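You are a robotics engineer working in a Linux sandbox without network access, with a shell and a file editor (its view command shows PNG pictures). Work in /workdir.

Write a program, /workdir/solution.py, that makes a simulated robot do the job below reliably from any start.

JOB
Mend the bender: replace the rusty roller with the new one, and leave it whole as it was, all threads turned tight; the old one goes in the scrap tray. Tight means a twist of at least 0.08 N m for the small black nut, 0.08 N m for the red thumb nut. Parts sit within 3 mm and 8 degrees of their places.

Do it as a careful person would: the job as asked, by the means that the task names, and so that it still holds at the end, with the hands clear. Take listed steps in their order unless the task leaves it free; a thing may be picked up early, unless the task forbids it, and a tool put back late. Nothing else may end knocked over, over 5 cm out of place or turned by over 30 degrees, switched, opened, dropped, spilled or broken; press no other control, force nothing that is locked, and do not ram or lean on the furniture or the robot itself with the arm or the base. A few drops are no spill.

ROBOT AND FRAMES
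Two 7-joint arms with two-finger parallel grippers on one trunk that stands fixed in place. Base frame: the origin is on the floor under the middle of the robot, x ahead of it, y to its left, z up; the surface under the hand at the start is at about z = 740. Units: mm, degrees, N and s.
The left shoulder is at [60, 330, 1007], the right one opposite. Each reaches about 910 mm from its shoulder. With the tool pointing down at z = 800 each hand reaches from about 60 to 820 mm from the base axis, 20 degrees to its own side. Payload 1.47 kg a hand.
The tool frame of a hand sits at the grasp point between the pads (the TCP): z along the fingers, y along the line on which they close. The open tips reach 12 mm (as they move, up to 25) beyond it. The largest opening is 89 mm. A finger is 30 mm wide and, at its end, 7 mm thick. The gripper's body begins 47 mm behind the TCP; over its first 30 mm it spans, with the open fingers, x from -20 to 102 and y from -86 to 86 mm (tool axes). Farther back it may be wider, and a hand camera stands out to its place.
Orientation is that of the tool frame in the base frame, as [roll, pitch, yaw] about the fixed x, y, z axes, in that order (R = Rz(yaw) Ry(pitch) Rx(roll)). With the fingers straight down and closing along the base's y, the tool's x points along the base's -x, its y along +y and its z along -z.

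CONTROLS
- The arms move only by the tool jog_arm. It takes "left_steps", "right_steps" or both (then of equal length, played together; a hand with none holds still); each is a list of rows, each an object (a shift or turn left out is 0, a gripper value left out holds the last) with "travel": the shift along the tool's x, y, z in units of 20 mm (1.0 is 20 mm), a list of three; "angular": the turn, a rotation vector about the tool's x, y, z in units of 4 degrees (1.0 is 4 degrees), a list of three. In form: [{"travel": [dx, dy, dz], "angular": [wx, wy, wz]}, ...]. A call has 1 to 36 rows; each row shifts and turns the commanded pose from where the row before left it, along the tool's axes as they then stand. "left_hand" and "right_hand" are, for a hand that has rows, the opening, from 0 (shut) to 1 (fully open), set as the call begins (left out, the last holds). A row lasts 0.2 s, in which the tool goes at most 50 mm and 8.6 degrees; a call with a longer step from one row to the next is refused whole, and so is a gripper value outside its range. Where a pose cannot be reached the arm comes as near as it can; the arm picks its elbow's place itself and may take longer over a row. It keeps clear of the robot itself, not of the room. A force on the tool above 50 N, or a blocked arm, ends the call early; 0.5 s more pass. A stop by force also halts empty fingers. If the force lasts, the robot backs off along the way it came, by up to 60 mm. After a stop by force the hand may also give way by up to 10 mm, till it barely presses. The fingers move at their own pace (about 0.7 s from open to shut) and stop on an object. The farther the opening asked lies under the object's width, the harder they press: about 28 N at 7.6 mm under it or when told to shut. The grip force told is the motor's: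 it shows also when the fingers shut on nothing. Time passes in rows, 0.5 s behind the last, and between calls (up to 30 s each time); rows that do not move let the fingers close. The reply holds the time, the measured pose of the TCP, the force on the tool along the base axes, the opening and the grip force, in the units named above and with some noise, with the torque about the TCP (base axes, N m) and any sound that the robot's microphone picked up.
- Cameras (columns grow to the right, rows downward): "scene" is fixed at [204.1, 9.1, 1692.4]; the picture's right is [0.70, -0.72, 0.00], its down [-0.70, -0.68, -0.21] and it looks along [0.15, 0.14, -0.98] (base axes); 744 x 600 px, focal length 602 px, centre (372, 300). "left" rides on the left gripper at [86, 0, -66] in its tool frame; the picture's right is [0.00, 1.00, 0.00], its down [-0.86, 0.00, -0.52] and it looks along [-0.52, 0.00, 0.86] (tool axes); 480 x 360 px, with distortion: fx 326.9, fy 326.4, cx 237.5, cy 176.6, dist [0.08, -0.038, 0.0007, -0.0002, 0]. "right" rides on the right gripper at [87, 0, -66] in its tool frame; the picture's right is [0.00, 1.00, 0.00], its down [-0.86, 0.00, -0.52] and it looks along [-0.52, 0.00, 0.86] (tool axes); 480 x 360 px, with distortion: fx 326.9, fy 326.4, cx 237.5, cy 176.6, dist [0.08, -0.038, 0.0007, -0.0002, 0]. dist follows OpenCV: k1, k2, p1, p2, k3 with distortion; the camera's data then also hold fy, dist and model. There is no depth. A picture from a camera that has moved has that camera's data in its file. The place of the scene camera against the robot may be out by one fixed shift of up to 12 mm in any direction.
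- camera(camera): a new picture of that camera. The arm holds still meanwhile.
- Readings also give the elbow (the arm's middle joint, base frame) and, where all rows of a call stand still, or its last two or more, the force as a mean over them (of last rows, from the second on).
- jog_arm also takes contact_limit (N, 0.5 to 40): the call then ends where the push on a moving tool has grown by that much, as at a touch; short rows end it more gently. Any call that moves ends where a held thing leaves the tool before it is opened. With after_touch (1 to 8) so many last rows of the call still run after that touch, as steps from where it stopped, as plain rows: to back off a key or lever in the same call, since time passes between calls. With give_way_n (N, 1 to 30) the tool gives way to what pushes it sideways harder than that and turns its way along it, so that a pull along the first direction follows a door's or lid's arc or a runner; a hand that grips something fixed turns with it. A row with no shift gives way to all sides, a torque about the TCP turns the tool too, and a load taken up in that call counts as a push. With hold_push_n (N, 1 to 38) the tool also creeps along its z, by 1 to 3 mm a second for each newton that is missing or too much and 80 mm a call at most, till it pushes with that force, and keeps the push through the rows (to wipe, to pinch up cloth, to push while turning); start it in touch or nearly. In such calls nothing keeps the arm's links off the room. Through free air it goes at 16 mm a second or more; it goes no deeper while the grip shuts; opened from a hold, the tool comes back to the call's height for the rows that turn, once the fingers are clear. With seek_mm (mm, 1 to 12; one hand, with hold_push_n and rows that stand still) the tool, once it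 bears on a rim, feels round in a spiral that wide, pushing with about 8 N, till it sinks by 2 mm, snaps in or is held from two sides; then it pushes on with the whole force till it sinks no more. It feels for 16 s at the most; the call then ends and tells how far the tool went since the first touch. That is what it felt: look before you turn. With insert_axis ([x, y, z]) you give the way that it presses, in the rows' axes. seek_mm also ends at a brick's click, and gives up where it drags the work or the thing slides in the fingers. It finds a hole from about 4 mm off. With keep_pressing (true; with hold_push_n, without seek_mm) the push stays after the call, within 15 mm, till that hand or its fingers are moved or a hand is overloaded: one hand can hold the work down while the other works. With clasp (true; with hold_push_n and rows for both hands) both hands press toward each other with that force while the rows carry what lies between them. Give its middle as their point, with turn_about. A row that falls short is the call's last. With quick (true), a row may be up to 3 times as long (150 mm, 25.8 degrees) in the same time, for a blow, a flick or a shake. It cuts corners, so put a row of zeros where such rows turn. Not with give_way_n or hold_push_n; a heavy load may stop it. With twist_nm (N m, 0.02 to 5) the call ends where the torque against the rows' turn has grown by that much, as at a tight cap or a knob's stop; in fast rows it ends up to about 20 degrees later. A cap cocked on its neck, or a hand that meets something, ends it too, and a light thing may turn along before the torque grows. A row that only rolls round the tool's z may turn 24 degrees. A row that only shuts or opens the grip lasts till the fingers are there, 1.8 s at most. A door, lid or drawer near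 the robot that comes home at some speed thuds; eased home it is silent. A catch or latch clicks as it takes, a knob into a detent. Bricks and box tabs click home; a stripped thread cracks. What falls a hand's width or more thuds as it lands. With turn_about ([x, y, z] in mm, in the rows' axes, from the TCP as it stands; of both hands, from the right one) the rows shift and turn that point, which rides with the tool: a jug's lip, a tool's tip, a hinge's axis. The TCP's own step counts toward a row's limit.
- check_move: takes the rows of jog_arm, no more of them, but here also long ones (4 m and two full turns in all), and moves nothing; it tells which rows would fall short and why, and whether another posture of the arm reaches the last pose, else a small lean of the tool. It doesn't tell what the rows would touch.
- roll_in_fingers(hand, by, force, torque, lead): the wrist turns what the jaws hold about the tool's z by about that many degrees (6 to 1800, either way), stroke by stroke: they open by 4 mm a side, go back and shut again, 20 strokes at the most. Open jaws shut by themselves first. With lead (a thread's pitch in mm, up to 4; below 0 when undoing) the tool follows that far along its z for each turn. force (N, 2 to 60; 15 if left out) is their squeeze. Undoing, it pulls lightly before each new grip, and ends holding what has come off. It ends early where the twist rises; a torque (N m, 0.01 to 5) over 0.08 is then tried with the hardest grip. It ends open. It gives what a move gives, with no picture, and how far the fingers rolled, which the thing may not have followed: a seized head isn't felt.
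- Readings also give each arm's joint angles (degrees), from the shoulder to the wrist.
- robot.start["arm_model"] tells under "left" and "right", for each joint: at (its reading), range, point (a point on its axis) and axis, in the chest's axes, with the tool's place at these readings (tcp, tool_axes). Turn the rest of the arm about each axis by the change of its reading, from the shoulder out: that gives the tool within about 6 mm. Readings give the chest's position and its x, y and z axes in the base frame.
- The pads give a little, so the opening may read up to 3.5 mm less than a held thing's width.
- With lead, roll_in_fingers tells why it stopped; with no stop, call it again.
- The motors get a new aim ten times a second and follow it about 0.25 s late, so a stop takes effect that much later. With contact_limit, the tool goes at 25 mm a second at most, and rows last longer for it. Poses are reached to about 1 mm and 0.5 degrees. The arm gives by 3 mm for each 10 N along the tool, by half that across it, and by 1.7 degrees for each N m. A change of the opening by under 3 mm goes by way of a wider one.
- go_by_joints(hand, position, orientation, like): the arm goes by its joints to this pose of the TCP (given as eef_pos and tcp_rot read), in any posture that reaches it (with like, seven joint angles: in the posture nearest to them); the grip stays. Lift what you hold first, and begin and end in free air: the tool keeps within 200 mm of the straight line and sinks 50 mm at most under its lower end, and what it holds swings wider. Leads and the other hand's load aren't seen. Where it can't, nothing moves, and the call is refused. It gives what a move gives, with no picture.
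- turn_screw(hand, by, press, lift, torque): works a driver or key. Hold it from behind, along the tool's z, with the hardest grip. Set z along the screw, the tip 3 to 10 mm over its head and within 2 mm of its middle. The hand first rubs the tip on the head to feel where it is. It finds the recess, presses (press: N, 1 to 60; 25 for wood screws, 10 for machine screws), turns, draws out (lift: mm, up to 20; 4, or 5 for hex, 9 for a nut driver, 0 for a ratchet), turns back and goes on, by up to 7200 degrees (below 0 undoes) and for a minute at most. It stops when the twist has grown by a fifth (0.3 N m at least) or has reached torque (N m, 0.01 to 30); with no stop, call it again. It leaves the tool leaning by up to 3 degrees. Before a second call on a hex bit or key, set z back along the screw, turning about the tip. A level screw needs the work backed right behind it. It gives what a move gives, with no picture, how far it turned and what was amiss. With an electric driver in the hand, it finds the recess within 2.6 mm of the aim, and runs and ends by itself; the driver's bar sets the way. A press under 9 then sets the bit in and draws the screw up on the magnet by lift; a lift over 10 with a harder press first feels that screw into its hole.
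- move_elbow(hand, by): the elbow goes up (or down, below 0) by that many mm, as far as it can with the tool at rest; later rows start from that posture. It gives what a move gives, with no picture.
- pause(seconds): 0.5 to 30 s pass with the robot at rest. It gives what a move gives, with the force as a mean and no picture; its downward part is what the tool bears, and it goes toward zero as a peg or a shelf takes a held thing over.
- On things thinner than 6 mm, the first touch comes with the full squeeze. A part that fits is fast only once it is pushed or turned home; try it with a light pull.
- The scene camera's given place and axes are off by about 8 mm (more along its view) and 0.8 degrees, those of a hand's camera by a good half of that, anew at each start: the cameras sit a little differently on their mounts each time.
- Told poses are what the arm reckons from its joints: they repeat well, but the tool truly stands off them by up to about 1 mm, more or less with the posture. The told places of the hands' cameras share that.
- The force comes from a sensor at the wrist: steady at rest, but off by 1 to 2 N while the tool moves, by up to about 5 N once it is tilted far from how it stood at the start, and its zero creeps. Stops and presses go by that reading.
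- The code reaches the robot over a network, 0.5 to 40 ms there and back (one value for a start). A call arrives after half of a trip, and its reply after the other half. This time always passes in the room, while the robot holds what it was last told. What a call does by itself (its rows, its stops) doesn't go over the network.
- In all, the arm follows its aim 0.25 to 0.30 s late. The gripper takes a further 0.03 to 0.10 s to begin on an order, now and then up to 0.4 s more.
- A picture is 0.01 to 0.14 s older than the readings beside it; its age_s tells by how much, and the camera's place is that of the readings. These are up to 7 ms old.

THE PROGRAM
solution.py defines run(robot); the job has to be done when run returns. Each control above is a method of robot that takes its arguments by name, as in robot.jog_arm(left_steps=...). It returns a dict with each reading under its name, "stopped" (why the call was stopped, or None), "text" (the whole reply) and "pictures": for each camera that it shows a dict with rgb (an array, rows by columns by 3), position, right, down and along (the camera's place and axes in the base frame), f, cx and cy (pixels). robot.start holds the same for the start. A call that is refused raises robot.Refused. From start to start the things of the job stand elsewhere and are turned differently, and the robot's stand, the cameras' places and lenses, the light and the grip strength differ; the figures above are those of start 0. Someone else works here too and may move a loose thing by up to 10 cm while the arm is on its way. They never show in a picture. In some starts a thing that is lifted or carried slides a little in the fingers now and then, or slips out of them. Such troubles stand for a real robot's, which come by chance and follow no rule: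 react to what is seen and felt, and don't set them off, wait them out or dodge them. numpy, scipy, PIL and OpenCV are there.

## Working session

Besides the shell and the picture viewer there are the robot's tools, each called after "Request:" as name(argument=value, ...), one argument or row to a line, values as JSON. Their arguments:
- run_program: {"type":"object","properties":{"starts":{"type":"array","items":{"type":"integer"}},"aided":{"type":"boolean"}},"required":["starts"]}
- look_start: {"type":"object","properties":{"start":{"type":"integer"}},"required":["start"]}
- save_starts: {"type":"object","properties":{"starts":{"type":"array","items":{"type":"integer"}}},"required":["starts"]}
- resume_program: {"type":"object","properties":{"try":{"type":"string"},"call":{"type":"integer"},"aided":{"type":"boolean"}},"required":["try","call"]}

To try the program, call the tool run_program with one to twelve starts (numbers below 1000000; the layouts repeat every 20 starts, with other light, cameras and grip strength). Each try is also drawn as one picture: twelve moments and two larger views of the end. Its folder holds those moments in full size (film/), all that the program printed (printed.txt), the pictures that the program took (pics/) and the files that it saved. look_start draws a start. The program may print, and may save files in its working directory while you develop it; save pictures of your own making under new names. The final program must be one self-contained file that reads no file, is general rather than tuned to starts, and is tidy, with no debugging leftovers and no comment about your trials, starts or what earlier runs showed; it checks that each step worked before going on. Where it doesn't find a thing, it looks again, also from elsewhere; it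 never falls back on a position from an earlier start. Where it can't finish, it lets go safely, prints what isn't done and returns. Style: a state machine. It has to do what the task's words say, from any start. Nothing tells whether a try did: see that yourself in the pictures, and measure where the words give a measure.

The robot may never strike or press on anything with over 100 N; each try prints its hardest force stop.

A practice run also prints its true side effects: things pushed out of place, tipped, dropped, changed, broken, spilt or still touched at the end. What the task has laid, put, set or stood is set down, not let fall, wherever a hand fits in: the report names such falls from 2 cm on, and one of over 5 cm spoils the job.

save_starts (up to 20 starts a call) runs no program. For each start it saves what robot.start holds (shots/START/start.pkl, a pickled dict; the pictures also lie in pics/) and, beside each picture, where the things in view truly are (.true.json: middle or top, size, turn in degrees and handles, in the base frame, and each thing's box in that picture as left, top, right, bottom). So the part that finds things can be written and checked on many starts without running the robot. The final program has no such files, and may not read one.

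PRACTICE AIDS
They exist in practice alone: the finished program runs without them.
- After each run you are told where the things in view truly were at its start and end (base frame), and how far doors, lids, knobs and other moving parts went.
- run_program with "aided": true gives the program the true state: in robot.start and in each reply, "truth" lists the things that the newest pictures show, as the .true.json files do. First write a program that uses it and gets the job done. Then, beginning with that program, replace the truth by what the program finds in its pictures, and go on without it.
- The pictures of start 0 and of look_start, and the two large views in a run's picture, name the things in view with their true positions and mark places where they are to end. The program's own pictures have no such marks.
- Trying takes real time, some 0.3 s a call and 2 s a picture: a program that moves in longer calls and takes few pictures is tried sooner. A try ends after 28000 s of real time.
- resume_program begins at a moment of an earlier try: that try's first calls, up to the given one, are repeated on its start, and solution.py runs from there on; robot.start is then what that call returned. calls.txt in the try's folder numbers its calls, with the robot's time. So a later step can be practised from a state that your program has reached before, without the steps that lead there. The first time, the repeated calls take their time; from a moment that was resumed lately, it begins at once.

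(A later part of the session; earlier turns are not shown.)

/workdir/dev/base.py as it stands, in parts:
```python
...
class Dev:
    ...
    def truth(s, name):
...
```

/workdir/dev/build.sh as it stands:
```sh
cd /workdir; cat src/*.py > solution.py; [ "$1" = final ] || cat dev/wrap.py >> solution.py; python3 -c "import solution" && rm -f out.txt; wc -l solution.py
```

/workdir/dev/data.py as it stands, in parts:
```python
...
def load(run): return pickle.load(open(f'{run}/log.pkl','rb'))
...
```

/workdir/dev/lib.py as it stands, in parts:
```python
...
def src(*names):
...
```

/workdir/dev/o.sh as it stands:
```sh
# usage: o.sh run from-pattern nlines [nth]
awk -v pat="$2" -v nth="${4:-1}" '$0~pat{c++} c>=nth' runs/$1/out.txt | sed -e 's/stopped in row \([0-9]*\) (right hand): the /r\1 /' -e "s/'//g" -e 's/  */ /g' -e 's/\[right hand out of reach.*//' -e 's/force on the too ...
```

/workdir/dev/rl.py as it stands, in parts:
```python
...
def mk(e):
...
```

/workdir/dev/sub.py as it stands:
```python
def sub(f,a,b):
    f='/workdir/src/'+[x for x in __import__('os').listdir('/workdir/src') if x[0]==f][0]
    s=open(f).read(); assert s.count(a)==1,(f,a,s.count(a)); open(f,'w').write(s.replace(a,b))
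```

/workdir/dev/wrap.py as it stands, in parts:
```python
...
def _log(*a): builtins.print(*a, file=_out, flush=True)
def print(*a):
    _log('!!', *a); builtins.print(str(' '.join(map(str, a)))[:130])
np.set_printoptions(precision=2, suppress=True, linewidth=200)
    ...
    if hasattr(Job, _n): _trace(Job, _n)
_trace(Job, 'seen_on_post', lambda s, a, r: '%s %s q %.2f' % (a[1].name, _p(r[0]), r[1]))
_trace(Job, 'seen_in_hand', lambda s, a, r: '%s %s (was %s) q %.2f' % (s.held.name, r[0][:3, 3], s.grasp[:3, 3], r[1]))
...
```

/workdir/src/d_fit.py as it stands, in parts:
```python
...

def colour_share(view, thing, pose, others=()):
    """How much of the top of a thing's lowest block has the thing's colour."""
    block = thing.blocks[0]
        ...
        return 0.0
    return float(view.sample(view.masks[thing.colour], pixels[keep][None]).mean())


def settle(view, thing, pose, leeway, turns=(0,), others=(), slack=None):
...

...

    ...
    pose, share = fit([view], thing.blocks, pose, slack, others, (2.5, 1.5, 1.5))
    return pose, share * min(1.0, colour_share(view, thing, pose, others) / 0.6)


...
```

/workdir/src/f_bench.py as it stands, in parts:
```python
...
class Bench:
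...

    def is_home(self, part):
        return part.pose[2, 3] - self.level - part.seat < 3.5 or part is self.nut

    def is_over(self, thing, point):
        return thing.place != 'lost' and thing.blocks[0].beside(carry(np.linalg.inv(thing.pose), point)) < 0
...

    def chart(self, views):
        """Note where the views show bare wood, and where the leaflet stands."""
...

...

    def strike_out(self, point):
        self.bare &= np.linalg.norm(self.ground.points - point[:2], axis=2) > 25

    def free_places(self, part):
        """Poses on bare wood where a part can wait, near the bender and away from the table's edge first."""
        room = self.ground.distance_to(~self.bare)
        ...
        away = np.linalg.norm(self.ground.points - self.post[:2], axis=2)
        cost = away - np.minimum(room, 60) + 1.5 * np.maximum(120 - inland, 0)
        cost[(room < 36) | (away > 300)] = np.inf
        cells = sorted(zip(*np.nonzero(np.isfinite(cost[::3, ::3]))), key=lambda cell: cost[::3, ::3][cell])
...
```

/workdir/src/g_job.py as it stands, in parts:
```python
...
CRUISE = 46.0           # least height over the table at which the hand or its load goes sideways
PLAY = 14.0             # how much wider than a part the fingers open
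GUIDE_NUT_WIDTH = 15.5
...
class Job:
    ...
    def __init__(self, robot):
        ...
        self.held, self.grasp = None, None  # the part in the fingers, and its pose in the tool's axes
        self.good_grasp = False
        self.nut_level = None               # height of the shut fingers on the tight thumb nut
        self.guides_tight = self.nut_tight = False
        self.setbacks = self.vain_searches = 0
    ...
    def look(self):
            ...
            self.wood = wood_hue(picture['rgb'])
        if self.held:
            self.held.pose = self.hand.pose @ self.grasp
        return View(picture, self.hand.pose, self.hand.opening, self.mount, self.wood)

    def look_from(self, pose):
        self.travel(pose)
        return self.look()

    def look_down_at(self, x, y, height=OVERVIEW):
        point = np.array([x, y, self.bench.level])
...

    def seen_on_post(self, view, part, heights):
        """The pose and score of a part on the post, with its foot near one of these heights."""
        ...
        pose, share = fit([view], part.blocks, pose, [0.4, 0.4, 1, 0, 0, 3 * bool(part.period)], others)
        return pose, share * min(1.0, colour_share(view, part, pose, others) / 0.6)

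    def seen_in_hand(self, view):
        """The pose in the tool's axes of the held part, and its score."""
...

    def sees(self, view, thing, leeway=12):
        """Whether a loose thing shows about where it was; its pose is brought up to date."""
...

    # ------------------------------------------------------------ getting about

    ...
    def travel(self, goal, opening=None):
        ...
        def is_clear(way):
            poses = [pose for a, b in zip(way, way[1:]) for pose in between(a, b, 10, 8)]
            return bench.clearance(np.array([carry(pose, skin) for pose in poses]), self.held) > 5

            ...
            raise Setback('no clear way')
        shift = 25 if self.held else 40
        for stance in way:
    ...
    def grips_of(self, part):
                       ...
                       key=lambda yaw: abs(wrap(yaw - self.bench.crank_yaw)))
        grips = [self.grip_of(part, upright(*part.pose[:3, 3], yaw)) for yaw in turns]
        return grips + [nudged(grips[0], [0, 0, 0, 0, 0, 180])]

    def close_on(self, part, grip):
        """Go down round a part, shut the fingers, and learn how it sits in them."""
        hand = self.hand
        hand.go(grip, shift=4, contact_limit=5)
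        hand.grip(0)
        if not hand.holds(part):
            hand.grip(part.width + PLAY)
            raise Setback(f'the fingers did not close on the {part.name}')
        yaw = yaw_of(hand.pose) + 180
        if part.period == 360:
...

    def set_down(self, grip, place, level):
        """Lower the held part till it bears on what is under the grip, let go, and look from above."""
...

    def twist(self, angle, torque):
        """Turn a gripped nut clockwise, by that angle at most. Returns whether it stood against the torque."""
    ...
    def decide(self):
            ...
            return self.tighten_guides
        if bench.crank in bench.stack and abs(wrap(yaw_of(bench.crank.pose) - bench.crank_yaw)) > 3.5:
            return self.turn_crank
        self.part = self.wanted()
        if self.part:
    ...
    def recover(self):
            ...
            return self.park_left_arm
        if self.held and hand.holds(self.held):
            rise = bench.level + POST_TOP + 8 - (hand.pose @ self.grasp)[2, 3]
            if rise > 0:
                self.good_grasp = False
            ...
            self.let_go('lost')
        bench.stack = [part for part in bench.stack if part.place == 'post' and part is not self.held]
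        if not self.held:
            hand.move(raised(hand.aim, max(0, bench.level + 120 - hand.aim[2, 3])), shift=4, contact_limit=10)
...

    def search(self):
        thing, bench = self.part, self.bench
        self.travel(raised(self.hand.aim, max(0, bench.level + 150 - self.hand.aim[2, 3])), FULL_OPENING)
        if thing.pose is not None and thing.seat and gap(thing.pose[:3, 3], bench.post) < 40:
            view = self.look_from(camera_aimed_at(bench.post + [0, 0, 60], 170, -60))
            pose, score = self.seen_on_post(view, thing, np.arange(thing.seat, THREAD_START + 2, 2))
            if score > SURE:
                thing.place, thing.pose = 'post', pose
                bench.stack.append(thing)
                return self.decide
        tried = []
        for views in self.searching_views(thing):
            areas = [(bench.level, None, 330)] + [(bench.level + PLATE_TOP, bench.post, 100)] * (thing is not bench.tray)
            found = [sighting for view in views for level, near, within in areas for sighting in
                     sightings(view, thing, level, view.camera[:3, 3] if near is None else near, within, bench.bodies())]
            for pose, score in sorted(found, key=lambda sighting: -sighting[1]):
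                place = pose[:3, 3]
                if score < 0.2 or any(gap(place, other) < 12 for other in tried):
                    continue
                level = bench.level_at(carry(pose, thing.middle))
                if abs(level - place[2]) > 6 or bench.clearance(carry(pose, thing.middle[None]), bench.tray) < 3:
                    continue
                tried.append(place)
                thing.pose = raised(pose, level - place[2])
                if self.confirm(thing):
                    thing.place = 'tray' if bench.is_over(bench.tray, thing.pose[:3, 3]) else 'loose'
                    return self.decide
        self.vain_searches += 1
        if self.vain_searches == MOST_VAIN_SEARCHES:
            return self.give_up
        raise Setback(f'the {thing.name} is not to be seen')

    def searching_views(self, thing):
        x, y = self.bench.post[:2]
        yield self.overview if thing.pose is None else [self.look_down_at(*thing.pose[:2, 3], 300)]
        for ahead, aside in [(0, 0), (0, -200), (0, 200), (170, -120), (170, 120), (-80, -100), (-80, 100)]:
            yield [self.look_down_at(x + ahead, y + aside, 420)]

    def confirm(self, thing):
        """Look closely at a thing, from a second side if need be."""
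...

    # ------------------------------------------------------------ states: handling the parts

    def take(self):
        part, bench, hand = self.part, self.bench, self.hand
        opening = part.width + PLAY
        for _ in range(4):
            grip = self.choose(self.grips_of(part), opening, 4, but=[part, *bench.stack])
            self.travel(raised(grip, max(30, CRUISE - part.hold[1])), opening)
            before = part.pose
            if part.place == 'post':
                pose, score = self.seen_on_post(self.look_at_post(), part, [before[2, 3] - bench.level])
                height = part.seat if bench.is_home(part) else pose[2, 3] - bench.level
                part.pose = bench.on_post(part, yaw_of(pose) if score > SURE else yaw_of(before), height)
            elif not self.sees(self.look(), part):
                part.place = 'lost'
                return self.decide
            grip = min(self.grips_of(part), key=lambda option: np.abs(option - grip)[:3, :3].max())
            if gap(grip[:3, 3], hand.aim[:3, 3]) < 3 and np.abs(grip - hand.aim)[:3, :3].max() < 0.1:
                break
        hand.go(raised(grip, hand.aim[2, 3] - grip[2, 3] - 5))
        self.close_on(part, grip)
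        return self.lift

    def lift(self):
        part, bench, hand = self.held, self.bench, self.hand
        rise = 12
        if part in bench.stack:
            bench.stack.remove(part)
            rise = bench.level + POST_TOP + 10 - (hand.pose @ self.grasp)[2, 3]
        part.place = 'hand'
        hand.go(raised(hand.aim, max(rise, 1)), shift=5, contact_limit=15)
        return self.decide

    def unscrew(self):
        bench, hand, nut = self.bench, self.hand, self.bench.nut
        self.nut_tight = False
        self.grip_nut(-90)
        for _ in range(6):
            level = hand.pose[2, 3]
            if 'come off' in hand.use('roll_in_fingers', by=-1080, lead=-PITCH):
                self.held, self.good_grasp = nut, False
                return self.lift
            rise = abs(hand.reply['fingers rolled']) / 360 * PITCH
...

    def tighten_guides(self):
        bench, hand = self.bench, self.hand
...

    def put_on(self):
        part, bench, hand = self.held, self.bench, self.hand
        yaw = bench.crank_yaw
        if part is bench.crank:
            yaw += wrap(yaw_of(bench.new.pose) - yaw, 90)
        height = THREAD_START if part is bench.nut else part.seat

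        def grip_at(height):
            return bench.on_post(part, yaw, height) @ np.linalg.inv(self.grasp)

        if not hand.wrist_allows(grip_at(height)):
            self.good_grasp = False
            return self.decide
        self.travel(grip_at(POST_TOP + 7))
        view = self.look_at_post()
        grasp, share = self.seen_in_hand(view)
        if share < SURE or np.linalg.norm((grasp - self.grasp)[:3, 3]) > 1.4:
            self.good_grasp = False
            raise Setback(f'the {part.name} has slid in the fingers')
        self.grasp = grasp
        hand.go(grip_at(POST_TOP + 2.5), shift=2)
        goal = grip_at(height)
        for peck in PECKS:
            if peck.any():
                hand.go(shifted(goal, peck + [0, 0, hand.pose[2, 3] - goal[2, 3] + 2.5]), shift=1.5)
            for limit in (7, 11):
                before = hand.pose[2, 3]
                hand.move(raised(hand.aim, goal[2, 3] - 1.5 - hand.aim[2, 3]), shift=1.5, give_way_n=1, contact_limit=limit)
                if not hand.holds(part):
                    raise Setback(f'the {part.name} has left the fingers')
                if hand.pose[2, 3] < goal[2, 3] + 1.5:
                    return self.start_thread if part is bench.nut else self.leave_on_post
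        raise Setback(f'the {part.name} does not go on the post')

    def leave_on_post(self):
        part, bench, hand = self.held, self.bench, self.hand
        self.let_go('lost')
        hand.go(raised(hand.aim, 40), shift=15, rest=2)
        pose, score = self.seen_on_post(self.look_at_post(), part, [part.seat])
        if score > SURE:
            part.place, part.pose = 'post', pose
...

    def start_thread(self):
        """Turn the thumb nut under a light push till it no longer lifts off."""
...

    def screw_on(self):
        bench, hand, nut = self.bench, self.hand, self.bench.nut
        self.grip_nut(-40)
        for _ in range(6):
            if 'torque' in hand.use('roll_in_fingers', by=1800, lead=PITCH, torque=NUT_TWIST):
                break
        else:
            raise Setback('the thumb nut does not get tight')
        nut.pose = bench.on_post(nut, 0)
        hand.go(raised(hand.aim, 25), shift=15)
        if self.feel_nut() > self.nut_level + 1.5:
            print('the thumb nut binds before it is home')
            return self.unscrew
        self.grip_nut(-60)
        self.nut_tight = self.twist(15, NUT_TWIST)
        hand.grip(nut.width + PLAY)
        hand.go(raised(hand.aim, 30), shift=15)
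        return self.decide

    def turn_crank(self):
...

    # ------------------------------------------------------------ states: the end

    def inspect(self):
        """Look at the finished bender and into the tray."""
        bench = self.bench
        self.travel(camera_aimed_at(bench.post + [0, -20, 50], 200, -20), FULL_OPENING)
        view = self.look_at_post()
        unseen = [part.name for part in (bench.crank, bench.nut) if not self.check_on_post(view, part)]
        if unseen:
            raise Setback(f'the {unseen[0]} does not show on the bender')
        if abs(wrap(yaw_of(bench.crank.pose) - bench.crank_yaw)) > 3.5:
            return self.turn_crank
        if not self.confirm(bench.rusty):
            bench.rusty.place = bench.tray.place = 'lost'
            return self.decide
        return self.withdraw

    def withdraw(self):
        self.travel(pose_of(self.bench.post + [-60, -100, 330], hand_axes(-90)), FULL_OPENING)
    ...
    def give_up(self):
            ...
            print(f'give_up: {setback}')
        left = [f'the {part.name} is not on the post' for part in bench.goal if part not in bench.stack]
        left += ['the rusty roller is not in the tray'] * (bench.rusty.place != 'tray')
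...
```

```bash
cd /workdir; f(){ sh dev/o.sh "$@" | cut -c1-120; }; f 017_start2 "STATE lift white" 26 2; echo; f 018_start6 "STATE lift white" 22 2; echo;  f 018_start13 "STATE lift white" 12
```

```text
STATE lift white spacer cpu 17
 #179 jog_ 3 t417 [520.9 104.2 779. -90.7 -0.2 0. ] F [-0.1, 0.2, -0.2] Mz 0.01 op 21.2 J7 -38.9 {contact_limit: 15} 
 TRUTH white spacer [521.0, 103.0, 757.0] 28.0 tilt 0 [752.0, 762.0]
STATE put_on white spacer cpu 17
 #180 jog_ 2 t418 [520.5 102.6 828.6 -90.7 -0.2 -0.1] F [0.0, 0.1, -0.6] Mz 0.01 op 21.2 J7 -39.6 
 TRUTH white spacer [521.0, 102.0, 806.0] 28.0 tilt 0 [802.0, 811.0]
 #181 jog_ 7 t420 [402.6 69.9 852.8 -90.7 -0.2 -0.1] F [0.2, 0.0, -0.3] Mz 0.01 op 21.2 J7 -34.1 
 TRUTH white spacer [403.0, 69.0, 832.0] 29.0 tilt 0 [828.0, 837.0]
 #182 pic 37
 look_at_post [403.32 70.94 739.7 ] yaw -0.0 tilt 0.0
 seen_in_hand white spacer [-1.33 0.89 27.3 ] (was [ 0.6 0.49 27.3 ]) q 0.73
!! put_on: the white spacer has slid in the fingers
STATE recover white spacer cpu 17
 #183 jog_ 1 t421 [402.7 69.8 853.9 -90.7 -0.2 -0.1] F [0.3, 0.0, -0.5] Mz 0.0 op 21.2 J7 -34.1 {contact_limit: 10} 
STATE put_aside white spacer cpu 17
 #185 jog_ 6 t422 [519.9 103.9 820.5 -90.3 -0.4 -0. ] F [-0.5, 0.1, -0.3] Mz 0.01 op 21.2 J7 -39.3 
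 TRUTH white spacer [520.0, 103.0, 803.0] 29.0 tilt 0 [798.0, 808.0]
 #186 jog_ 3 t424 [518.9 103.4 796.9 -90.3 -0.5 0.1] F [0.2, -0.1, 0.0] Mz 0.01 op 21.2 J7 -38.9 
 TRUTH white spacer [520.0, 102.0, 779.0] 29.0 tilt 0 [774.0, 784.0]
 #187 pic 38
 #188 jog_ 22 t429 [519.4 103.5 765.3 -90.3 -0.5 0.1] F [0.1, 0.3, 0.2] Mz 0.0 op 21.2 J7 -38.5 {contact_limit: 2.5} r22
 TRUTH white spacer [520.0, 103.0, 748.0] 29.0 tilt 1 [743.0, 753.0]
 #189 jog_ 1 t430 [519.4 103.5 765.2 -90.3 -0.5 0.1] F [0.0, 0.0, -0.2] Mz 0.0 op 35.2 J7 -38.5 {right_hand: 0.4} 
 TRUTH white spacer [520.0, 102.0, 745.0] 30.0 tilt 0 [740.0, 750.0]
 #190 jog_ 5 t431 [519.3 103.4 804.8 -90.3 -0.1 -0.1] F [0.3, -0.2, -0.1] Mz 0.01 op 35.2 J7 -39.1 
 #191 pic 39

STATE lift white spacer cpu 20
 #204 jog_ 3 t449 [472.3 151.5 779.2 -90.5 -0.2 -0.1] F [-0.1, 0.1, -0.1] Mz 0.0 op 21.6 J7 -27.6 {contact_limit: 15} 
 TRUTH white spacer [472.0, 153.0, 757.0] 24.0 tilt 0 [752.0, 762.0]
STATE put_on white spacer cpu 20
 #205 jog_ 2 t450 [472.2 152. 828.7 -90.5 -0.1 -0.2] F [0.5, -0.1, -0.9] Mz -0.01 op 21.6 J7 -28.7 
 TRUTH white spacer [472.0, 153.0, 806.0] 24.0 tilt 0 [802.0, 811.0]
 #206 jog_ 8 t452 [351.6 119.3 851.6 -90.4 -0.4 -0.5] F [0.3, 0.0, 0.0] Mz 0.0 op 21.2 J7 -21.7 
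 TRUTH white spacer [352.0, 120.0, 832.0] 31.0 tilt 1 [827.0, 837.0]
 #207 pic 41
 look_at_post [353.7 119.66 739.8 ] yaw -0.0 tilt 0.0
 seen_in_hand white spacer [-1.56 0.88 26.93] (was [ 1.13 0.89 26.9 ]) q 0.60
!! put_on: the white spacer has slid in the fingers
STATE recover white spacer cpu 20
 #208 jog_ 1 t453 [351.7 119.2 854.9 -90.4 -0.4 -0.4] F [-0.1, 0.2, -0.1] Mz -0.01 op 21.2 J7 -21.8 {contact_limit: 10} 
 TRUTH white spacer [352.0, 120.0, 836.0] 31.0 tilt 1 [831.0, 841.0]
STATE put_aside white spacer cpu 20
 #210 jog_ 6 t455 [470.7 150.4 820.4 -90.4 -0.6 -0.2] F [0.0, 0.4, 0.0] Mz 0.0 op 21.2 J7 -28.3 
 TRUTH white spacer [471.0, 152.0, 801.0] 31.0 tilt 1 [796.0, 806.0]
 #211 jog_ 3 t456 [470.9 150. 796.2 -90.4 -0.7 -0.2] F [0.3, 0.3, -0.1] Mz 0.0 op 21.2 J7 -27.7 
 TRUTH white spacer [471.0, 151.0, 777.0] 31.0 tilt 1 [772.0, 782.0]
 #212 pic 42
 #213 jog_ 22 t461 [471.8 150.2 765.2 -90.4 -0.7 -0.2] F [-0.1, 0.0, 0.5] Mz 0.01 op 21.2 J7 -27.1 {contact_limit: 2.5} 

STATE lift white spacer cpu 11
 #75 jog_ 7 t275 [402. 69.7 856.5 -89.9 0. 0. ] F [0.1, 0.6, -0.3] Mz 0.0 op 21.2 J7 -39.1 {contact_limit: 15} 
 TRUTH white spacer [402.0, 70.0, 834.0] 60.0 tilt 4 [828.0, 840.0]
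STATE put_aside white spacer cpu 11
 #77 jog_ 6 t277 [520.1 105.2 821.2 -89.9 0. 0.1] F [0.3, 0.6, 0.1] Mz 0.0 op 21.2 J7 -45.9 
 TRUTH white spacer [520.0, 105.0, 802.0] 60.0 tilt 4 [796.0, 808.0]
 #78 jog_ 3 t278 [520. 104.7 798. -89.9 0. 0. ] F [-0.1, 0.4, 0.3] Mz 0.01 op 21.2 J7 -45.7 
 TRUTH white spacer [520.0, 105.0, 779.0] 60.0 tilt 4 [773.0, 784.0]
 #79 pic 17
 #80 jog_ 22 t283 [520.1 104.6 765.3 -89.9 0. 0. ] F [-0.2, 0.4, 0.1] Mz 0.01 op 21.2 J7 -45.6 {contact_limit: 2.5} r22 
 TRUTH white spacer [520.0, 105.0, 746.0] 60.0 tilt 4 [740.0, 752.0]
 #81 jog_ 1 t284 [520.1 104.6 765.3 -89.9 0. 0. ] F [-0.1, 0.6, -0.1] Mz 0.01 op 35.6 J7 -45.6 {right_hand: 0.4} 
```

```bash
cd /workdir; python3 - <<'E'
import sys; sys.path.insert(0,'dev')
from sub import sub
# ---- colour share with a chosen colour
sub('d','''def colour_share(view, thing, pose, others=()):
    """How much of the top of a thing's lowest block has the thing's colour."""''','''def colour_share(view, colour, thing, pose, others=()):
    """How much of the top of a thing's lowest block shows in that colour."""''')
sub('d',"view.masks[thing.colour], pixels[keep][None]","view.masks[colour], pixels[keep][None]")
sub('d',"colour_share(view, thing, pose, others) / 0.6)","colour_share(view, thing.colour, thing, pose, others) / 0.6)")
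sub('g',"colour_share(view, part, pose, others) / 0.6)","colour_share(view, part.colour, part, pose, others) / 0.6)")
# ---- bench
sub('f','''        return part.pose[2, 3] - self.level - part.seat < 3.5 or part is self.nut
''','''        low = part.pose[2, 3] - self.level - part.seat < 3.5 or part is self.nut
        return low and (not part.period or abs(wrap(yaw_of(part.pose) - self.crank_yaw, part.period)) < 6)
''')
sub('f','''    def chart(self, views):''','''    def notice_moves(self, view):
        """A loose thing is lost when bare wood shows in its place."""
        for thing in self.things:
            if thing.place == 'loose' and colour_share(view, 'bare', thing, thing.pose, self.bodies(thing)) > 0.7:
                thing.place = 'lost'

    def chart(self, views):''')
sub('f','''    def free_places(self, part):
        """Poses on bare wood where a part can wait, near the bender and away from the table's edge first."""''','''    def free_places(self, part, shoulder):
        """Poses on bare wood where a part can wait: near the bender, well in reach and far from the edge first."""''')
sub('f','''        cost = away - np.minimum(room, 60) + 1.5 * np.maximum(120 - inland, 0)
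''','''        stretch = np.linalg.norm(self.ground.points - shoulder[:2], axis=2)
        cost = away - np.minimum(room, 60) + 1.5 * np.maximum(120 - inland, 0) + np.maximum(stretch - 620, 0)
''')
# ---- job
sub('g','''        return View(picture, self.hand.pose, self.hand.opening, self.mount, self.wood)
''','''        view = View(picture, self.hand.pose, self.hand.opening, self.mount, self.wood)
        self.bench.notice_moves(view)
        return view
''')
s=open('src/g_job.py').read()
def cut(s,a,b,new):
    i=s.index(a); j=s.index(b,i); return s[:i]+new+s[j:]
s=cut(s,"    def seen_on_post(","    def seen_in_hand(",'''    def seen_on_post(self, view, part, heights, turns=range(-12, 13, 4)):
        """The pose and score of a part on the post, near one of these heights and turns from its last pose."""
        bench, others = self.bench, self.bench.bodies(part)
        options = [bench.on_post(part, yaw_of(part.pose) + angle, height)
                   for angle in (turns if part.period else [0]) for height in heights]
        pose = max(options, key=lambda option: best_shift(
            view, *outline_in(view, part.blocks, option, others)[1:], 1)[1])
        sag = 4 * (part is bench.crank)
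        pose, share = fit([view], part.blocks, pose, [0.4, 0.4, 1, 0, sag, 3 * bool(part.period)], others)
        return pose, share * min(1.0, colour_share(view, part.colour, part, pose, others) / 0.6)

    def sees_on_post(self, view, part):
        """Whether a part shows on the post about where it was; its pose is brought up to date."""
        bench = self.bench
        pose, score = self.seen_on_post(view, part, [part.pose[2, 3] - bench.level])
        if score > SURE:
            height = pose[2, 3] - bench.level
            part.pose = bench.on_post(part, yaw_of(pose), height if height > part.seat + 2 else part.seat)
            if part is bench.crank and bench.is_low(part):
                bench.stack[0].pose = bench.on_post(bench.stack[0], yaw_of(pose))
        return score > SURE

''')
s=cut(s,"    def set_down(","    def twist(",'''    def touch_down(self, grip):
        """Lower the held part till it bears on something. Returns by how much that was above the grip."""
        hand = self.hand
        hand.move(raised(grip, -5), shift=1.6, contact_limit=2.5)
        if not hand.holds(self.held):
            raise Setback(f'the {self.held.name} has left the fingers')
        return hand.pose[2, 3] - grip[2, 3]

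    def leave(self, place):
        """Let go of a part that has touched down, and look at it from above."""
        part, hand = self.held, self.hand
        self.let_go(place)
        part.pose = upright(*part.pose[:2, 3], self.bench.level_at(part.pose[:3, 3]), yaw_of(part.pose))
        hand.go(raised(hand.aim, 40), shift=15, rest=2)
        part.place = place if self.sees(self.look(), part) else 'lost'

''')
s=cut(s,"    def search(self):","    def searching_views(",'''    def search(self):
        thing, bench = self.part, self.bench
        self.travel(raised(self.hand.aim, max(0, bench.level + 150 - self.hand.aim[2, 3])), FULL_OPENING)
        searches = [self.search_table]
        if thing.seat and thing.pose is not None:
            searches.insert(gap(thing.pose[:3, 3], bench.post) > 40, self.search_post)
        if any(search(thing) for search in searches):
            return self.decide
        self.vain_searches += 1
        if self.vain_searches == MOST_VAIN_SEARCHES:
            return self.give_up
        raise Setback(f'the {thing.name} is not to be seen')

    def search_post(self, part):
        bench = self.bench
        self.travel(camera_aimed_at(bench.post + [0, -10, 60], 190, -30))
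        turns = range(-45, 45, 6) if part.period == 90 else range(-90, 90, 4)
        pose, score = self.seen_on_post(self.look_at_post(), part, np.arange(part.seat, THREAD_START + 2, 2.5), turns)
        if score > SURE + 0.1:
            part.place, part.pose = 'post', bench.on_post(part, yaw_of(pose), pose[2, 3] - bench.level)
            bench.stack.append(part)
        return part.place == 'post'

    def search_table(self, thing):
        bench, tried = self.bench, []
        for views in self.searching_views(thing):
            found = [sighting for view in views for sighting in bench.sightings(view, thing)]
            for pose, score in sorted(found, key=lambda sighting: -sighting[1]):
                if score > 0.2 and all(gap(pose[:3, 3], place) > 12 for place in tried):
                    tried.append(pose[:3, 3])
                    if self.confirm(thing, pose):
                        thing.place = 'tray' if bench.is_over(bench.tray, thing.pose[:3, 3]) else 'loose'
                        return True
        return False

''')
s=cut(s,"    def confirm(self, thing):","    # ------------------------------------------------------------ states: handling",'''    def confirm(self, thing, pose):
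        """Look closely whether a thing stands at a pose, from a second side if need be."""
        point = carry(pose, thing.middle)
        outward = self.hand.bearing(point) - 180
        distance = 260 if thing is self.bench.tray else 190
        for side in [(outward, 20), (outward, 35), (-90, 20)], [(-60, 0), (-120, 0), (outward + 40, 35)]:
            try:
                viewpoint = self.choose(camera_aimed_at(point, distance + more, yaw, lean)
                                        for more in (0, 50, 120) for yaw, lean in side)
            except Setback:
                continue
            if self.sees(self.look_from(viewpoint), thing, pose):
                return True
        return False

''')
s=cut(s,"    def sees(self, view, thing, leeway=12):","    # ------------------------------------------------------------ getting about",'''    def sees(self, view, thing, near=None):
        """Whether a loose thing shows near a pose, or where it was; its pose is brought up to date."""
        turns = range(-12, 13, 4) if thing.period else [0]
        pose, score = settle(view, thing, thing.pose if near is None else near, 12, turns, self.bench.bodies(thing))
        if score > SURE:
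            thing.pose = pose
        return score > SURE

''')
s=cut(s,"    def take(self):","    def tighten_guides(",'''    def take(self):
        part, bench, hand = self.part, self.bench, self.hand
        opening, on_post = part.width + PLAY, part in bench.stack
        for _ in range(4):
            grip = self.choose(self.grips_of(part), opening, 4, but=[part, *(bench.stack if on_post else [])])
            self.travel(raised(grip, max(30, CRUISE - part.hold[1])), opening)
            seen = self.sees_on_post(self.look_at_post(), part) if on_post else self.sees(self.look(), part)
            if not seen and (self.misses or not on_post):
                bench.lose(part)
                return self.decide
            grip = min(self.grips_of(part), key=lambda option: np.abs(option - grip)[:3].max(0) @ [50, 50, 50, 1])
            if gap(grip[:3, 3], hand.aim[:3, 3]) < 3 and np.abs(grip - hand.aim)[:3, :3].max() < 0.1:
                break
        hand.go(raised(grip, hand.aim[2, 3] - grip[2, 3] - 5))
        self.close_on(part, grip)
        return self.lift

    def lift(self):
        part, bench, hand = self.held, self.bench, self.hand
        rise = bench.level + OVER_POST - (hand.pose @ self.grasp)[2, 3] if part in bench.stack else 12
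        bench.lose(part)
        part.place = 'hand'
        hand.go(raised(hand.aim, max(rise, 1)), shift=5, contact_limit=15)
        return self.decide

    def unscrew(self):
        self.nut_tight = False
        self.grip_nut(-90)
        for _ in range(6):
            if 'come off' in self.roll_nut(-1080):
                self.held, self.good_grasp = self.bench.nut, False
                return self.lift
        raise Setback('the thumb nut does not come off')

    def grip_nut(self, yaw):
        nut = self.bench.nut
        self.travel(raised(self.grip_of(nut, upright(*nut.pose[:3, 3], yaw)), 30), nut.width + PLAY)
        self.look_at_post()
        grip = self.grip_of(nut, upright(*nut.pose[:3, 3], yaw))
        self.hand.go(raised(grip, 22))
        self.close_on(nut, grip)
        self.held = None

    def roll_nut(self, angle, **options):
        """Roll the thumb nut along its thread. Returns why that stopped; if it did not, the hand keeps up with it."""
        bench, hand, nut = self.bench, self.hand, self.bench.nut
        stopped = hand.use('roll_in_fingers', by=angle, lead=math.copysign(PITCH, angle), **options)
        if not stopped:
            height = nut.pose[2, 3] - bench.level - hand.reply['fingers rolled'] / 360 * PITCH
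            nut.pose = bench.on_post(nut, 0, np.clip(height, nut.seat, THREAD_START))
            hand.go(raised(hand.aim, self.grip_of(nut, nut.pose)[2, 3] - hand.aim[2, 3]), shift=2)
        return stopped

    def put_aside(self):
        """Set the held part down on bare wood; where it meets something too early, try another place."""
        part, bench, hand = self.held, self.bench, self.hand
        to_hand, spare = np.linalg.inv(self.grasp), hand_skin(part.width + PLAY + 16)
        too_high = None
        for _ in range(6):
            places = (pose for pose in bench.free_places(part, hand.shoulder)
                      if bench.clearance(np.vstack([carry(self.grip_of(part, pose), spare), carry(pose, part.skin)]),
                                         part) > 10)
            grip = self.choose((pose @ to_hand for pose in itertools.islice(places, 60)), part.width + PLAY)
            if bench.shows_bare(self.look_from(raised(grip, 30)), grip @ self.grasp, part):
                early = self.touch_down(grip)
                if early < 8 or too_high is not None and abs(early - too_high) < 3:
                    self.leave('loose')
                    return self.decide
                too_high = early
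            bench.strike_out(carry(grip @ self.grasp, part.skin))
        raise Setback(f'there is no free place for the {part.name}')

    def scrap(self):
        bench, hand, tray = self.bench, self.hand, self.bench.tray
        for _ in range(4):
            floor = tray.pose[:3, 3] + [0, 0, TRAY_FLOOR]
            grips = []
            for lean, side in itertools.product((0, 12, 22, 32, 42), (0, 25, -25, 50, -50)):
                grip = pose_of([0, 0, 0], hand_axes(hand.bearing(floor) - 180 + side, lean))
                skin = carry(grip @ self.grasp, self.held.skin)
                grips.append(shifted(grip, floor - [*skin[:, :2].mean(0), skin[:, 2].min()]))
            grip = self.choose(grips, but=[tray])
            view = self.look_from(raised(grip, 60))
            if not self.sees(view, tray):
                found = sightings(view, tray, bench.level, floor, 140, bench.bodies(tray))
                if not found or found[0][1] < SURE:
                    tray.place = 'lost'
                    return self.decide
                tray.pose = found[0][0]
            tray.place = 'loose'
            if gap(tray.pose[:3, 3], floor) < 12:
                break
        hand.go(raised(grip, 22), shift=4, contact_limit=4)
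        if self.touch_down(grip) > 12:
            raise Setback('the rusty roller does not get down in the tray')
        self.leave('tray')
        return self.decide

''')
s=cut(s,"    def put_on(self):","    def start_thread(",'''    def put_on(self):
        part, bench, hand = self.held, self.bench, self.hand
        seat = THREAD_START if part is bench.nut else part.seat

        def grip_at(height, peck=np.zeros(3), twist=0.0):
            return shifted(bench.on_post(part, bench.crank_yaw + twist, height), peck) @ np.linalg.inv(self.grasp)

        if not hand.wrist_allows(grip_at(seat)):
            self.good_grasp = False
            return self.decide
        self.travel(grip_at(OVER_POST))
        grasp, share = self.seen_in_hand(self.look_at_post())
        if share < SURE or np.linalg.norm((grasp - self.grasp)[:3, 3]) > 1.4:
            self.good_grasp = False
            raise Setback(f'the {part.name} has slid in the fingers')
        self.grasp = grasp
        twists = itertools.cycle([0, 3, -3] if part is bench.crank else [0])
        height, home = POST_TOP, grip_at(seat)[2, 3]
        for peck, twist in zip(PECKS, twists):
            hand.go(grip_at(height + 2.5, peck, twist), shift=2)
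            for limit in (7, 11):
                hand.move(raised(hand.aim, home - 1.5 - hand.aim[2, 3]), shift=1.5, give_way_n=1, contact_limit=limit)
                if not hand.holds(part):
                    raise Setback(f'the {part.name} has left the fingers')
                if hand.pose[2, 3] < home + 1.5:
                    return self.start_thread if part is bench.nut else self.leave_on_post
            height = seat + hand.pose[2, 3] - home
        raise Setback(f'the {part.name} does not go on the post')

    def leave_on_post(self):
        part, bench, hand = self.held, self.bench, self.hand
        self.let_go('post')
        part.pose = bench.on_post(part, yaw_of(part.pose))
        bench.stack.append(part)
        hand.go(raised(hand.aim, 40), shift=15, rest=2)
        if not self.sees_on_post(self.look_at_post(), part):
            bench.lose(part)
        return self.decide

''')
s=cut(s,"    def screw_on(self):","    # ------------------------------------------------------------ states: the end",'''    def screw_on(self):
        bench, hand, nut = self.bench, self.hand, self.bench.nut
        self.grip_nut(-40)
        if not any('torque' in self.roll_nut(1800, torque=NUT_TWIST) for _ in range(4)):
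            print('the thumb nut turns without getting tight')
            return self.unscrew
        hand.go(raised(hand.aim, 25), shift=15)
        rise = self.feel_nut() - self.nut_level
        nut.pose = bench.on_post(nut, 0, nut.seat + max(rise, 0))
        if rise > 1.8:
            print('the thumb nut binds before it is home')
            return self.unscrew
        self.grip_nut(-60)
        self.nut_tight = self.twist(15, NUT_TWIST)
        hand.grip(nut.width + PLAY)
        hand.go(raised(hand.aim, 30), shift=15)
        return self.decide

''')
s=cut(s,"    def inspect(self):","    def withdraw(self):",'''    def inspect(self):
        """Look at the finished bender and into the tray."""
        bench = self.bench
        for yaw in (-20, -160, -90):
            self.travel(camera_aimed_at(bench.post + [0, -20, 50], 200, yaw), FULL_OPENING)
            view = self.look_at_post()
            if all(self.sees_on_post(view, part) for part in (bench.crank, bench.nut)) and self.stack_is_right():
                break
        else:
            raise Setback('the bender does not look as it did')
        if not self.confirm(bench.rusty, bench.rusty.pose):
            bench.rusty.place = bench.tray.place = 'lost'
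            return self.decide
        return self.withdraw

''')
s=cut(s,"        try:\n            if self.held and hand.holds(self.held):\n                self.put_aside()","        left = [",'''        try:
            if self.held:
                self.put_aside()
        except (Setback, self.robot.Refused):
            if hand.holds(self.held or bench.nut):
                hand.move(raised(hand.aim, bench.level + 20 - hand.aim[2, 3]), shift=2, contact_limit=3)
        hand.grip(hand.opening + 10)
        hand.move(raised(hand.aim, max(0, bench.level + 250 - hand.aim[2, 3])), shift=5, contact_limit=10)
''')
open('src/g_job.py','w').write(s)
sub('g','''        if bench.crank in bench.stack and abs(wrap(yaw_of(bench.crank.pose) - bench.crank_yaw)) > 3.5:
            return self.turn_crank
''','')
sub('g',"self.held) > 5","self.held) > 10")
sub('g',"shift = 25 if self.held else 40","shift = 20 if self.held else 40")
sub('g',"PLAY = 14.0 ","OVER_POST = 92.0        # height over the table at which a part goes to and from the post\nPLAY = 14.0 ")
sub('g',"rise = bench.level + POST_TOP + 8 - (hand.pose","rise = bench.level + POST_TOP + 8 - (hand.pose")
sub('g',"        self.good_grasp = False\n        self.nut_level","        self.good_grasp = False\n        self.misses = []                    # closing lines of the grips that have just failed\n        self.nut_level")
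sub('g','''        grips = [self.grip_of(part, upright(*part.pose[:3, 3], yaw)) for yaw in turns]
        return grips + [nudged(grips[0], [0, 0, 0, 0, 0, 180])]
''','''        grips = [self.grip_of(part, upright(*part.pose[:3, 3], yaw)) for yaw in turns]
        grips += [nudged(grips[0], [0, 0, 0, 0, 0, 180])]
        return sorted(grips, key=lambda grip: sum(abs(grip[:3, 1] @ miss) > 0.8 for miss in self.misses))
''')
sub('g','''        hand.go(grip, shift=4, contact_limit=5)
        hand.grip(0)
        if not hand.holds(part):
            hand.grip(part.width + PLAY)
            raise Setback(f'the fingers did not close on the {part.name}')
''','''        self.misses.append(grip[:3, 1])
        hand.go(grip, shift=4, contact_limit=5)
        hand.grip(0)
        if not hand.holds(part):
            hand.grip(part.width + PLAY)
            raise Setback(f'the fingers did not close on the {part.name}')
        self.misses.clear()
''')
sub('g','''        bench.stack = [part for part in bench.stack if part.place == 'post' and part is not self.held]
''','''        bench.stack = [part for part in bench.stack if part.place == 'post']
''')
sub('f','''    def is_home(self, part):
        low = part.pose[2, 3] - self.level - part.seat < 3.5 or part is self.nut
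        return low and (not part.period or abs(wrap(yaw_of(part.pose) - self.crank_yaw, part.period)) < 6)
''','''    def is_low(self, part):
        return part.pose[2, 3] - self.level - part.seat < 3.5 or part is self.nut

    def is_home(self, part):
        return self.is_low(part) and (not part.period or abs(wrap(yaw_of(part.pose) - self.crank_yaw, part.period)) < 6)

    def lose(self, part):
        part.place = 'lost'
        self.stack = [other for other in self.stack if other is not part]
''')
sub('f','''    def chart(self, views):''','''    def sightings(self, view, thing):
        """Poses, with their scores, at which a thing seems to stand on the table, in the tray or on the plate."""
        areas = [(self.level, view.camera[:3, 3], 330), (self.level + PLATE_TOP, self.post, 100)]
        for level, near, within in areas[:1] if thing is self.tray else areas:
            for pose, score in sightings(view, thing, level, near, within, self.bodies()):
                middle = carry(pose, thing.middle)
                rise = self.level_at(middle) - level
                if abs(rise) < 6 and self.clearance(middle[None], self.tray) > 3:
                    yield raised(pose, rise), score

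    def chart(self, views):''')
sub('f','''    def strike_out(self, point):
        self.bare &= np.linalg.norm(self.ground.points - point[:2], axis=2) > 25
''','''    def strike_out(self, points):
        for point in points:
            self.bare &= np.linalg.norm(self.ground.points - point[:2], axis=2) > 15
''')
E
sed -i "s/_trace(Job, 'seen_on_post', lambda s, a, r: /_trace(Job, 'seen_on_post', lambda s, a, r: /" dev/wrap.py
python3 - <<'E'
s=open('/workdir/dev/wrap.py').read()
s=s.replace("def print(*a):\n    _log('!!', *a); builtins.print(str(' '.join(map(str, a)))[:130])","_seen = set()\ndef print(*a):\n    _log('!!', *a); t = str(' '.join(map(str, a)))[:110]\n    if t[:30] not in _seen: _seen.add(t[:30]); builtins.print(t)")
open('/workdir/dev/wrap.py','w').write(s)
E
sh dev/build.sh
cat > dev/t11.py <<'E'
from rl import *
exec(src('g'))
import sys,types
for run in sorted(glob.glob('runs/'+sys.argv[1])):
    L=load(run); out=[]
    for i,e in enumerate(L):
        v,B=mk(e)
        for t in B.things:
            if t.place=='loose':
                s=colour_share(v,'bare',t,t.pose,B.bodies(t))
                if s>0.45: out.append(f'{i} {e[0]} {t.name} bare {s:.2f}')
        if B.crank.place!='hand' and e[0] in('leave_on_post','inspect','take') and 'crank' in v.truth and v.truth['crank']['centre'][2]>800 and gap(v.hand[:3,3],B.post)<(40 if e[0]!='inspect' else 100):
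            B.crank.pose=B.on_post(B.crank,-90); B.crank_yaw=-90
            p,q=Job.seen_on_post(types.SimpleNamespace(bench=B),v,B.crank,[B.crank.seat]); out.append(f"{e[0][:4]} z{p[2,3]-B.level:.1f} y{yaw_of(p):.1f}/{v.truth['crank']['yaw']:.0f} t{tilt_of(p):.0f}/{v.truth['crank']['tilt']} q{q:.2f}")
    print(run[5:],' | '.join(out))
E
python3 dev/t11.py '018_*'
```

```text
1545 solution.py
018_start1 take z46.2 y-90.0/-90 t3/4 q0.68 | take z46.0 y-90.6/-90 t2/4 q0.51 | take z46.1 y-89.8/-90 t4/4 q0.72 | take z46.9 y-90.3/-90 t2/4 q0.43 | leav z46.6 y-89.3/-90 t3/4 q0.60
018_start10 take z45.9 y-90.1/-90 t3/4 q0.73 | take z46.2 y-90.7/-90 t2/4 q0.54 | take z46.3 y-90.0/-90 t2/4 q0.64 | take z47.2 y-90.6/-90 t1/4 q0.52 | leav z46.8 y-90.5/-90 t4/5 q0.73 | leav z46.4 y-90.6/-90 t2/5 q0.42 | insp z46.4 y-92.5/-91 t0/3 q0.65
018_start11 take z45.5 y-90.0/-90 t2/4 q0.55 | take z46.9 y-89.0/-90 t3/4 q0.46 | take z46.7 y-89.9/-90 t4/4 q0.72 | take z46.6 y-90.3/-90 t2/4 q0.32 | leav z47.0 y-90.4/-91 t3/5 q0.63 | leav z46.0 y-90.6/-91 t3/4 q0.50 | insp z46.4 y-92.0/-91 t1/3 q0.68
018_start13 take z45.7 y-89.8/-90 t2/4 q0.56 | take z46.9 y-90.4/-90 t1/4 q0.27 | take z46.2 y-89.7/-90 t2/4 q0.62 | take z46.7 y-89.1/-90 t2/4 q0.36 | leav z46.5 y-89.0/-89 t2/4 q0.58
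018_start14 take z46.0 y-90.0/-90 t2/4 q0.55 | take z47.0 y-89.5/-90 t2/4 q0.60 | take z46.7 y-89.9/-90 t2/4 q0.61 | take z46.1 y-90.2/-90 t2/4 q0.40 | leav z45.8 y-90.8/-91 t2/5 q0.54 | leav z46.2 y-90.7/-91 t2/5 q0.43 | insp z46.0 y-92.1/-91 t1/3 q0.64
018_start15 take z45.7 y-89.7/-90 t3/4 q0.63 | take z46.9 y-88.8/-90 t1/4 q0.46 | take z46.3 y-89.6/-90 t2/4 q0.58 | take z46.7 y-90.2/-89 t2/4 q0.32 | leav z46.3 y-89.6/-90 t2/5 q0.57 | leav z46.5 y-89.3/-90 t2/5 q0.40 | insp z46.6 y-90.3/-90 t2/3 q0.64
018_start17 take z45.9 y-89.9/-90 t3/4 q0.69 | take z46.7 y-89.2/-90 t2/4 q0.47 | take z46.2 y-89.7/-90 t4/4 q0.72 | take z46.4 y-89.4/-90 t3/4 q0.52 | leav z46.4 y-89.9/-90 t2/5 q0.59 | leav z45.7 y-89.9/-90 t3/5 q0.41 | insp z46.7 y-90.3/-91 t3/3 q0.68
018_start3 take z45.6 y-90.0/-90 t2/4 q0.52 | take z46.9 y-90.0/-90 t1/4 q0.43 | take z46.5 y-89.8/-90 t3/4 q0.60 | take z47.0 y-89.8/-89 t2/4 q0.48 | leav z46.3 y-89.5/-90 t2/5 q0.59
018_start5 take z46.2 y-89.7/-90 t2/3 q0.67 | take z46.4 y-90.2/-90 t2/4 q0.56 | take z46.3 y-89.9/-90 t4/4 q0.71 | take z46.2 y-89.9/-90 t2/4 q0.47 | leav z46.8 y-90.4/-90 t2/4 q0.59 | leav z45.8 y-90.5/-90 t3/5 q0.48 | insp z46.1 y-92.4/-91 t0/3 q0.63
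018_start6 take z46.3 y-89.9/-90 t2/4 q0.53 | take z46.6 y-90.0/-90 t2/4 q0.46 | take z46.4 y-89.6/-90 t2/4 q0.63 | take z46.6 y-90.1/-90 t2/5 q0.39 | leav z46.6 y-90.2/-90 t2/4 q0.55 | leav z46.3 y-90.1/-90 t2/5 q0.43 | insp z46.6 y-90.3/-90 t2/3 q0.64
018_start7 take z45.9 y-89.7/-90 t3/4 q0.71 | take z46.8 y-90.5/-90 t0/4 q0.35 | take z46.1 y-89.9/-90 t2/4 q0.60 | take z46.4 y-89.2/-90 t3/4 q0.40 | leav z45.9 y-89.3/-90 t2/5 q0.58
018_start8 take z45.9 y-89.9/-90 t3/4 q0.68 | take z47.0 y-91.1/-90 t0/4 q0.55 | 18 put_aside red thumb nut bare 1.00 | 19 take red thumb nut bare 0.98 | take z46.5 y-89.6/-90 t2/4 q0.60 | take z46.6 y-90.3/-90 t1/4 q0.44 | 21 put_aside red thumb nut bare 1.00 | 22 put_aside red thumb nut bare 1.00 | 23 put_aside red thumb nut bare 1.00 | 24 put_aside red thumb nut bare 1.00 | 25 put_aside red thumb nut bare 1.00 | 26 put_aside red thumb nut bare 1.00 | 27 put_aside red thumb nut bare 1.00 | 28 put_aside red thumb nut bare 1.00 | 29 put_aside red thumb nut bare 1.00 | 30 put_aside red thumb nut bare 1.00 | 31 put_aside red thumb nut bare 1.00 | 32 put_aside red thumb nut bare 1.00 | 33 put_aside red thumb nut bare 1.00 | 34 put_aside red thumb nut bare 1.00 | 35 put_aside red thumb nut bare 1.00 | 36 put_aside red thumb nut bare 1.00 | 37 put_aside red thumb nut bare 1.00 | 38 put_aside red thumb nut bare 1.00 | 39 put_aside red thumb nut bare 1.00 | 40 put_aside red thumb nut bare 1.00 | 41 put_aside red thumb nut bare 1.00
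```

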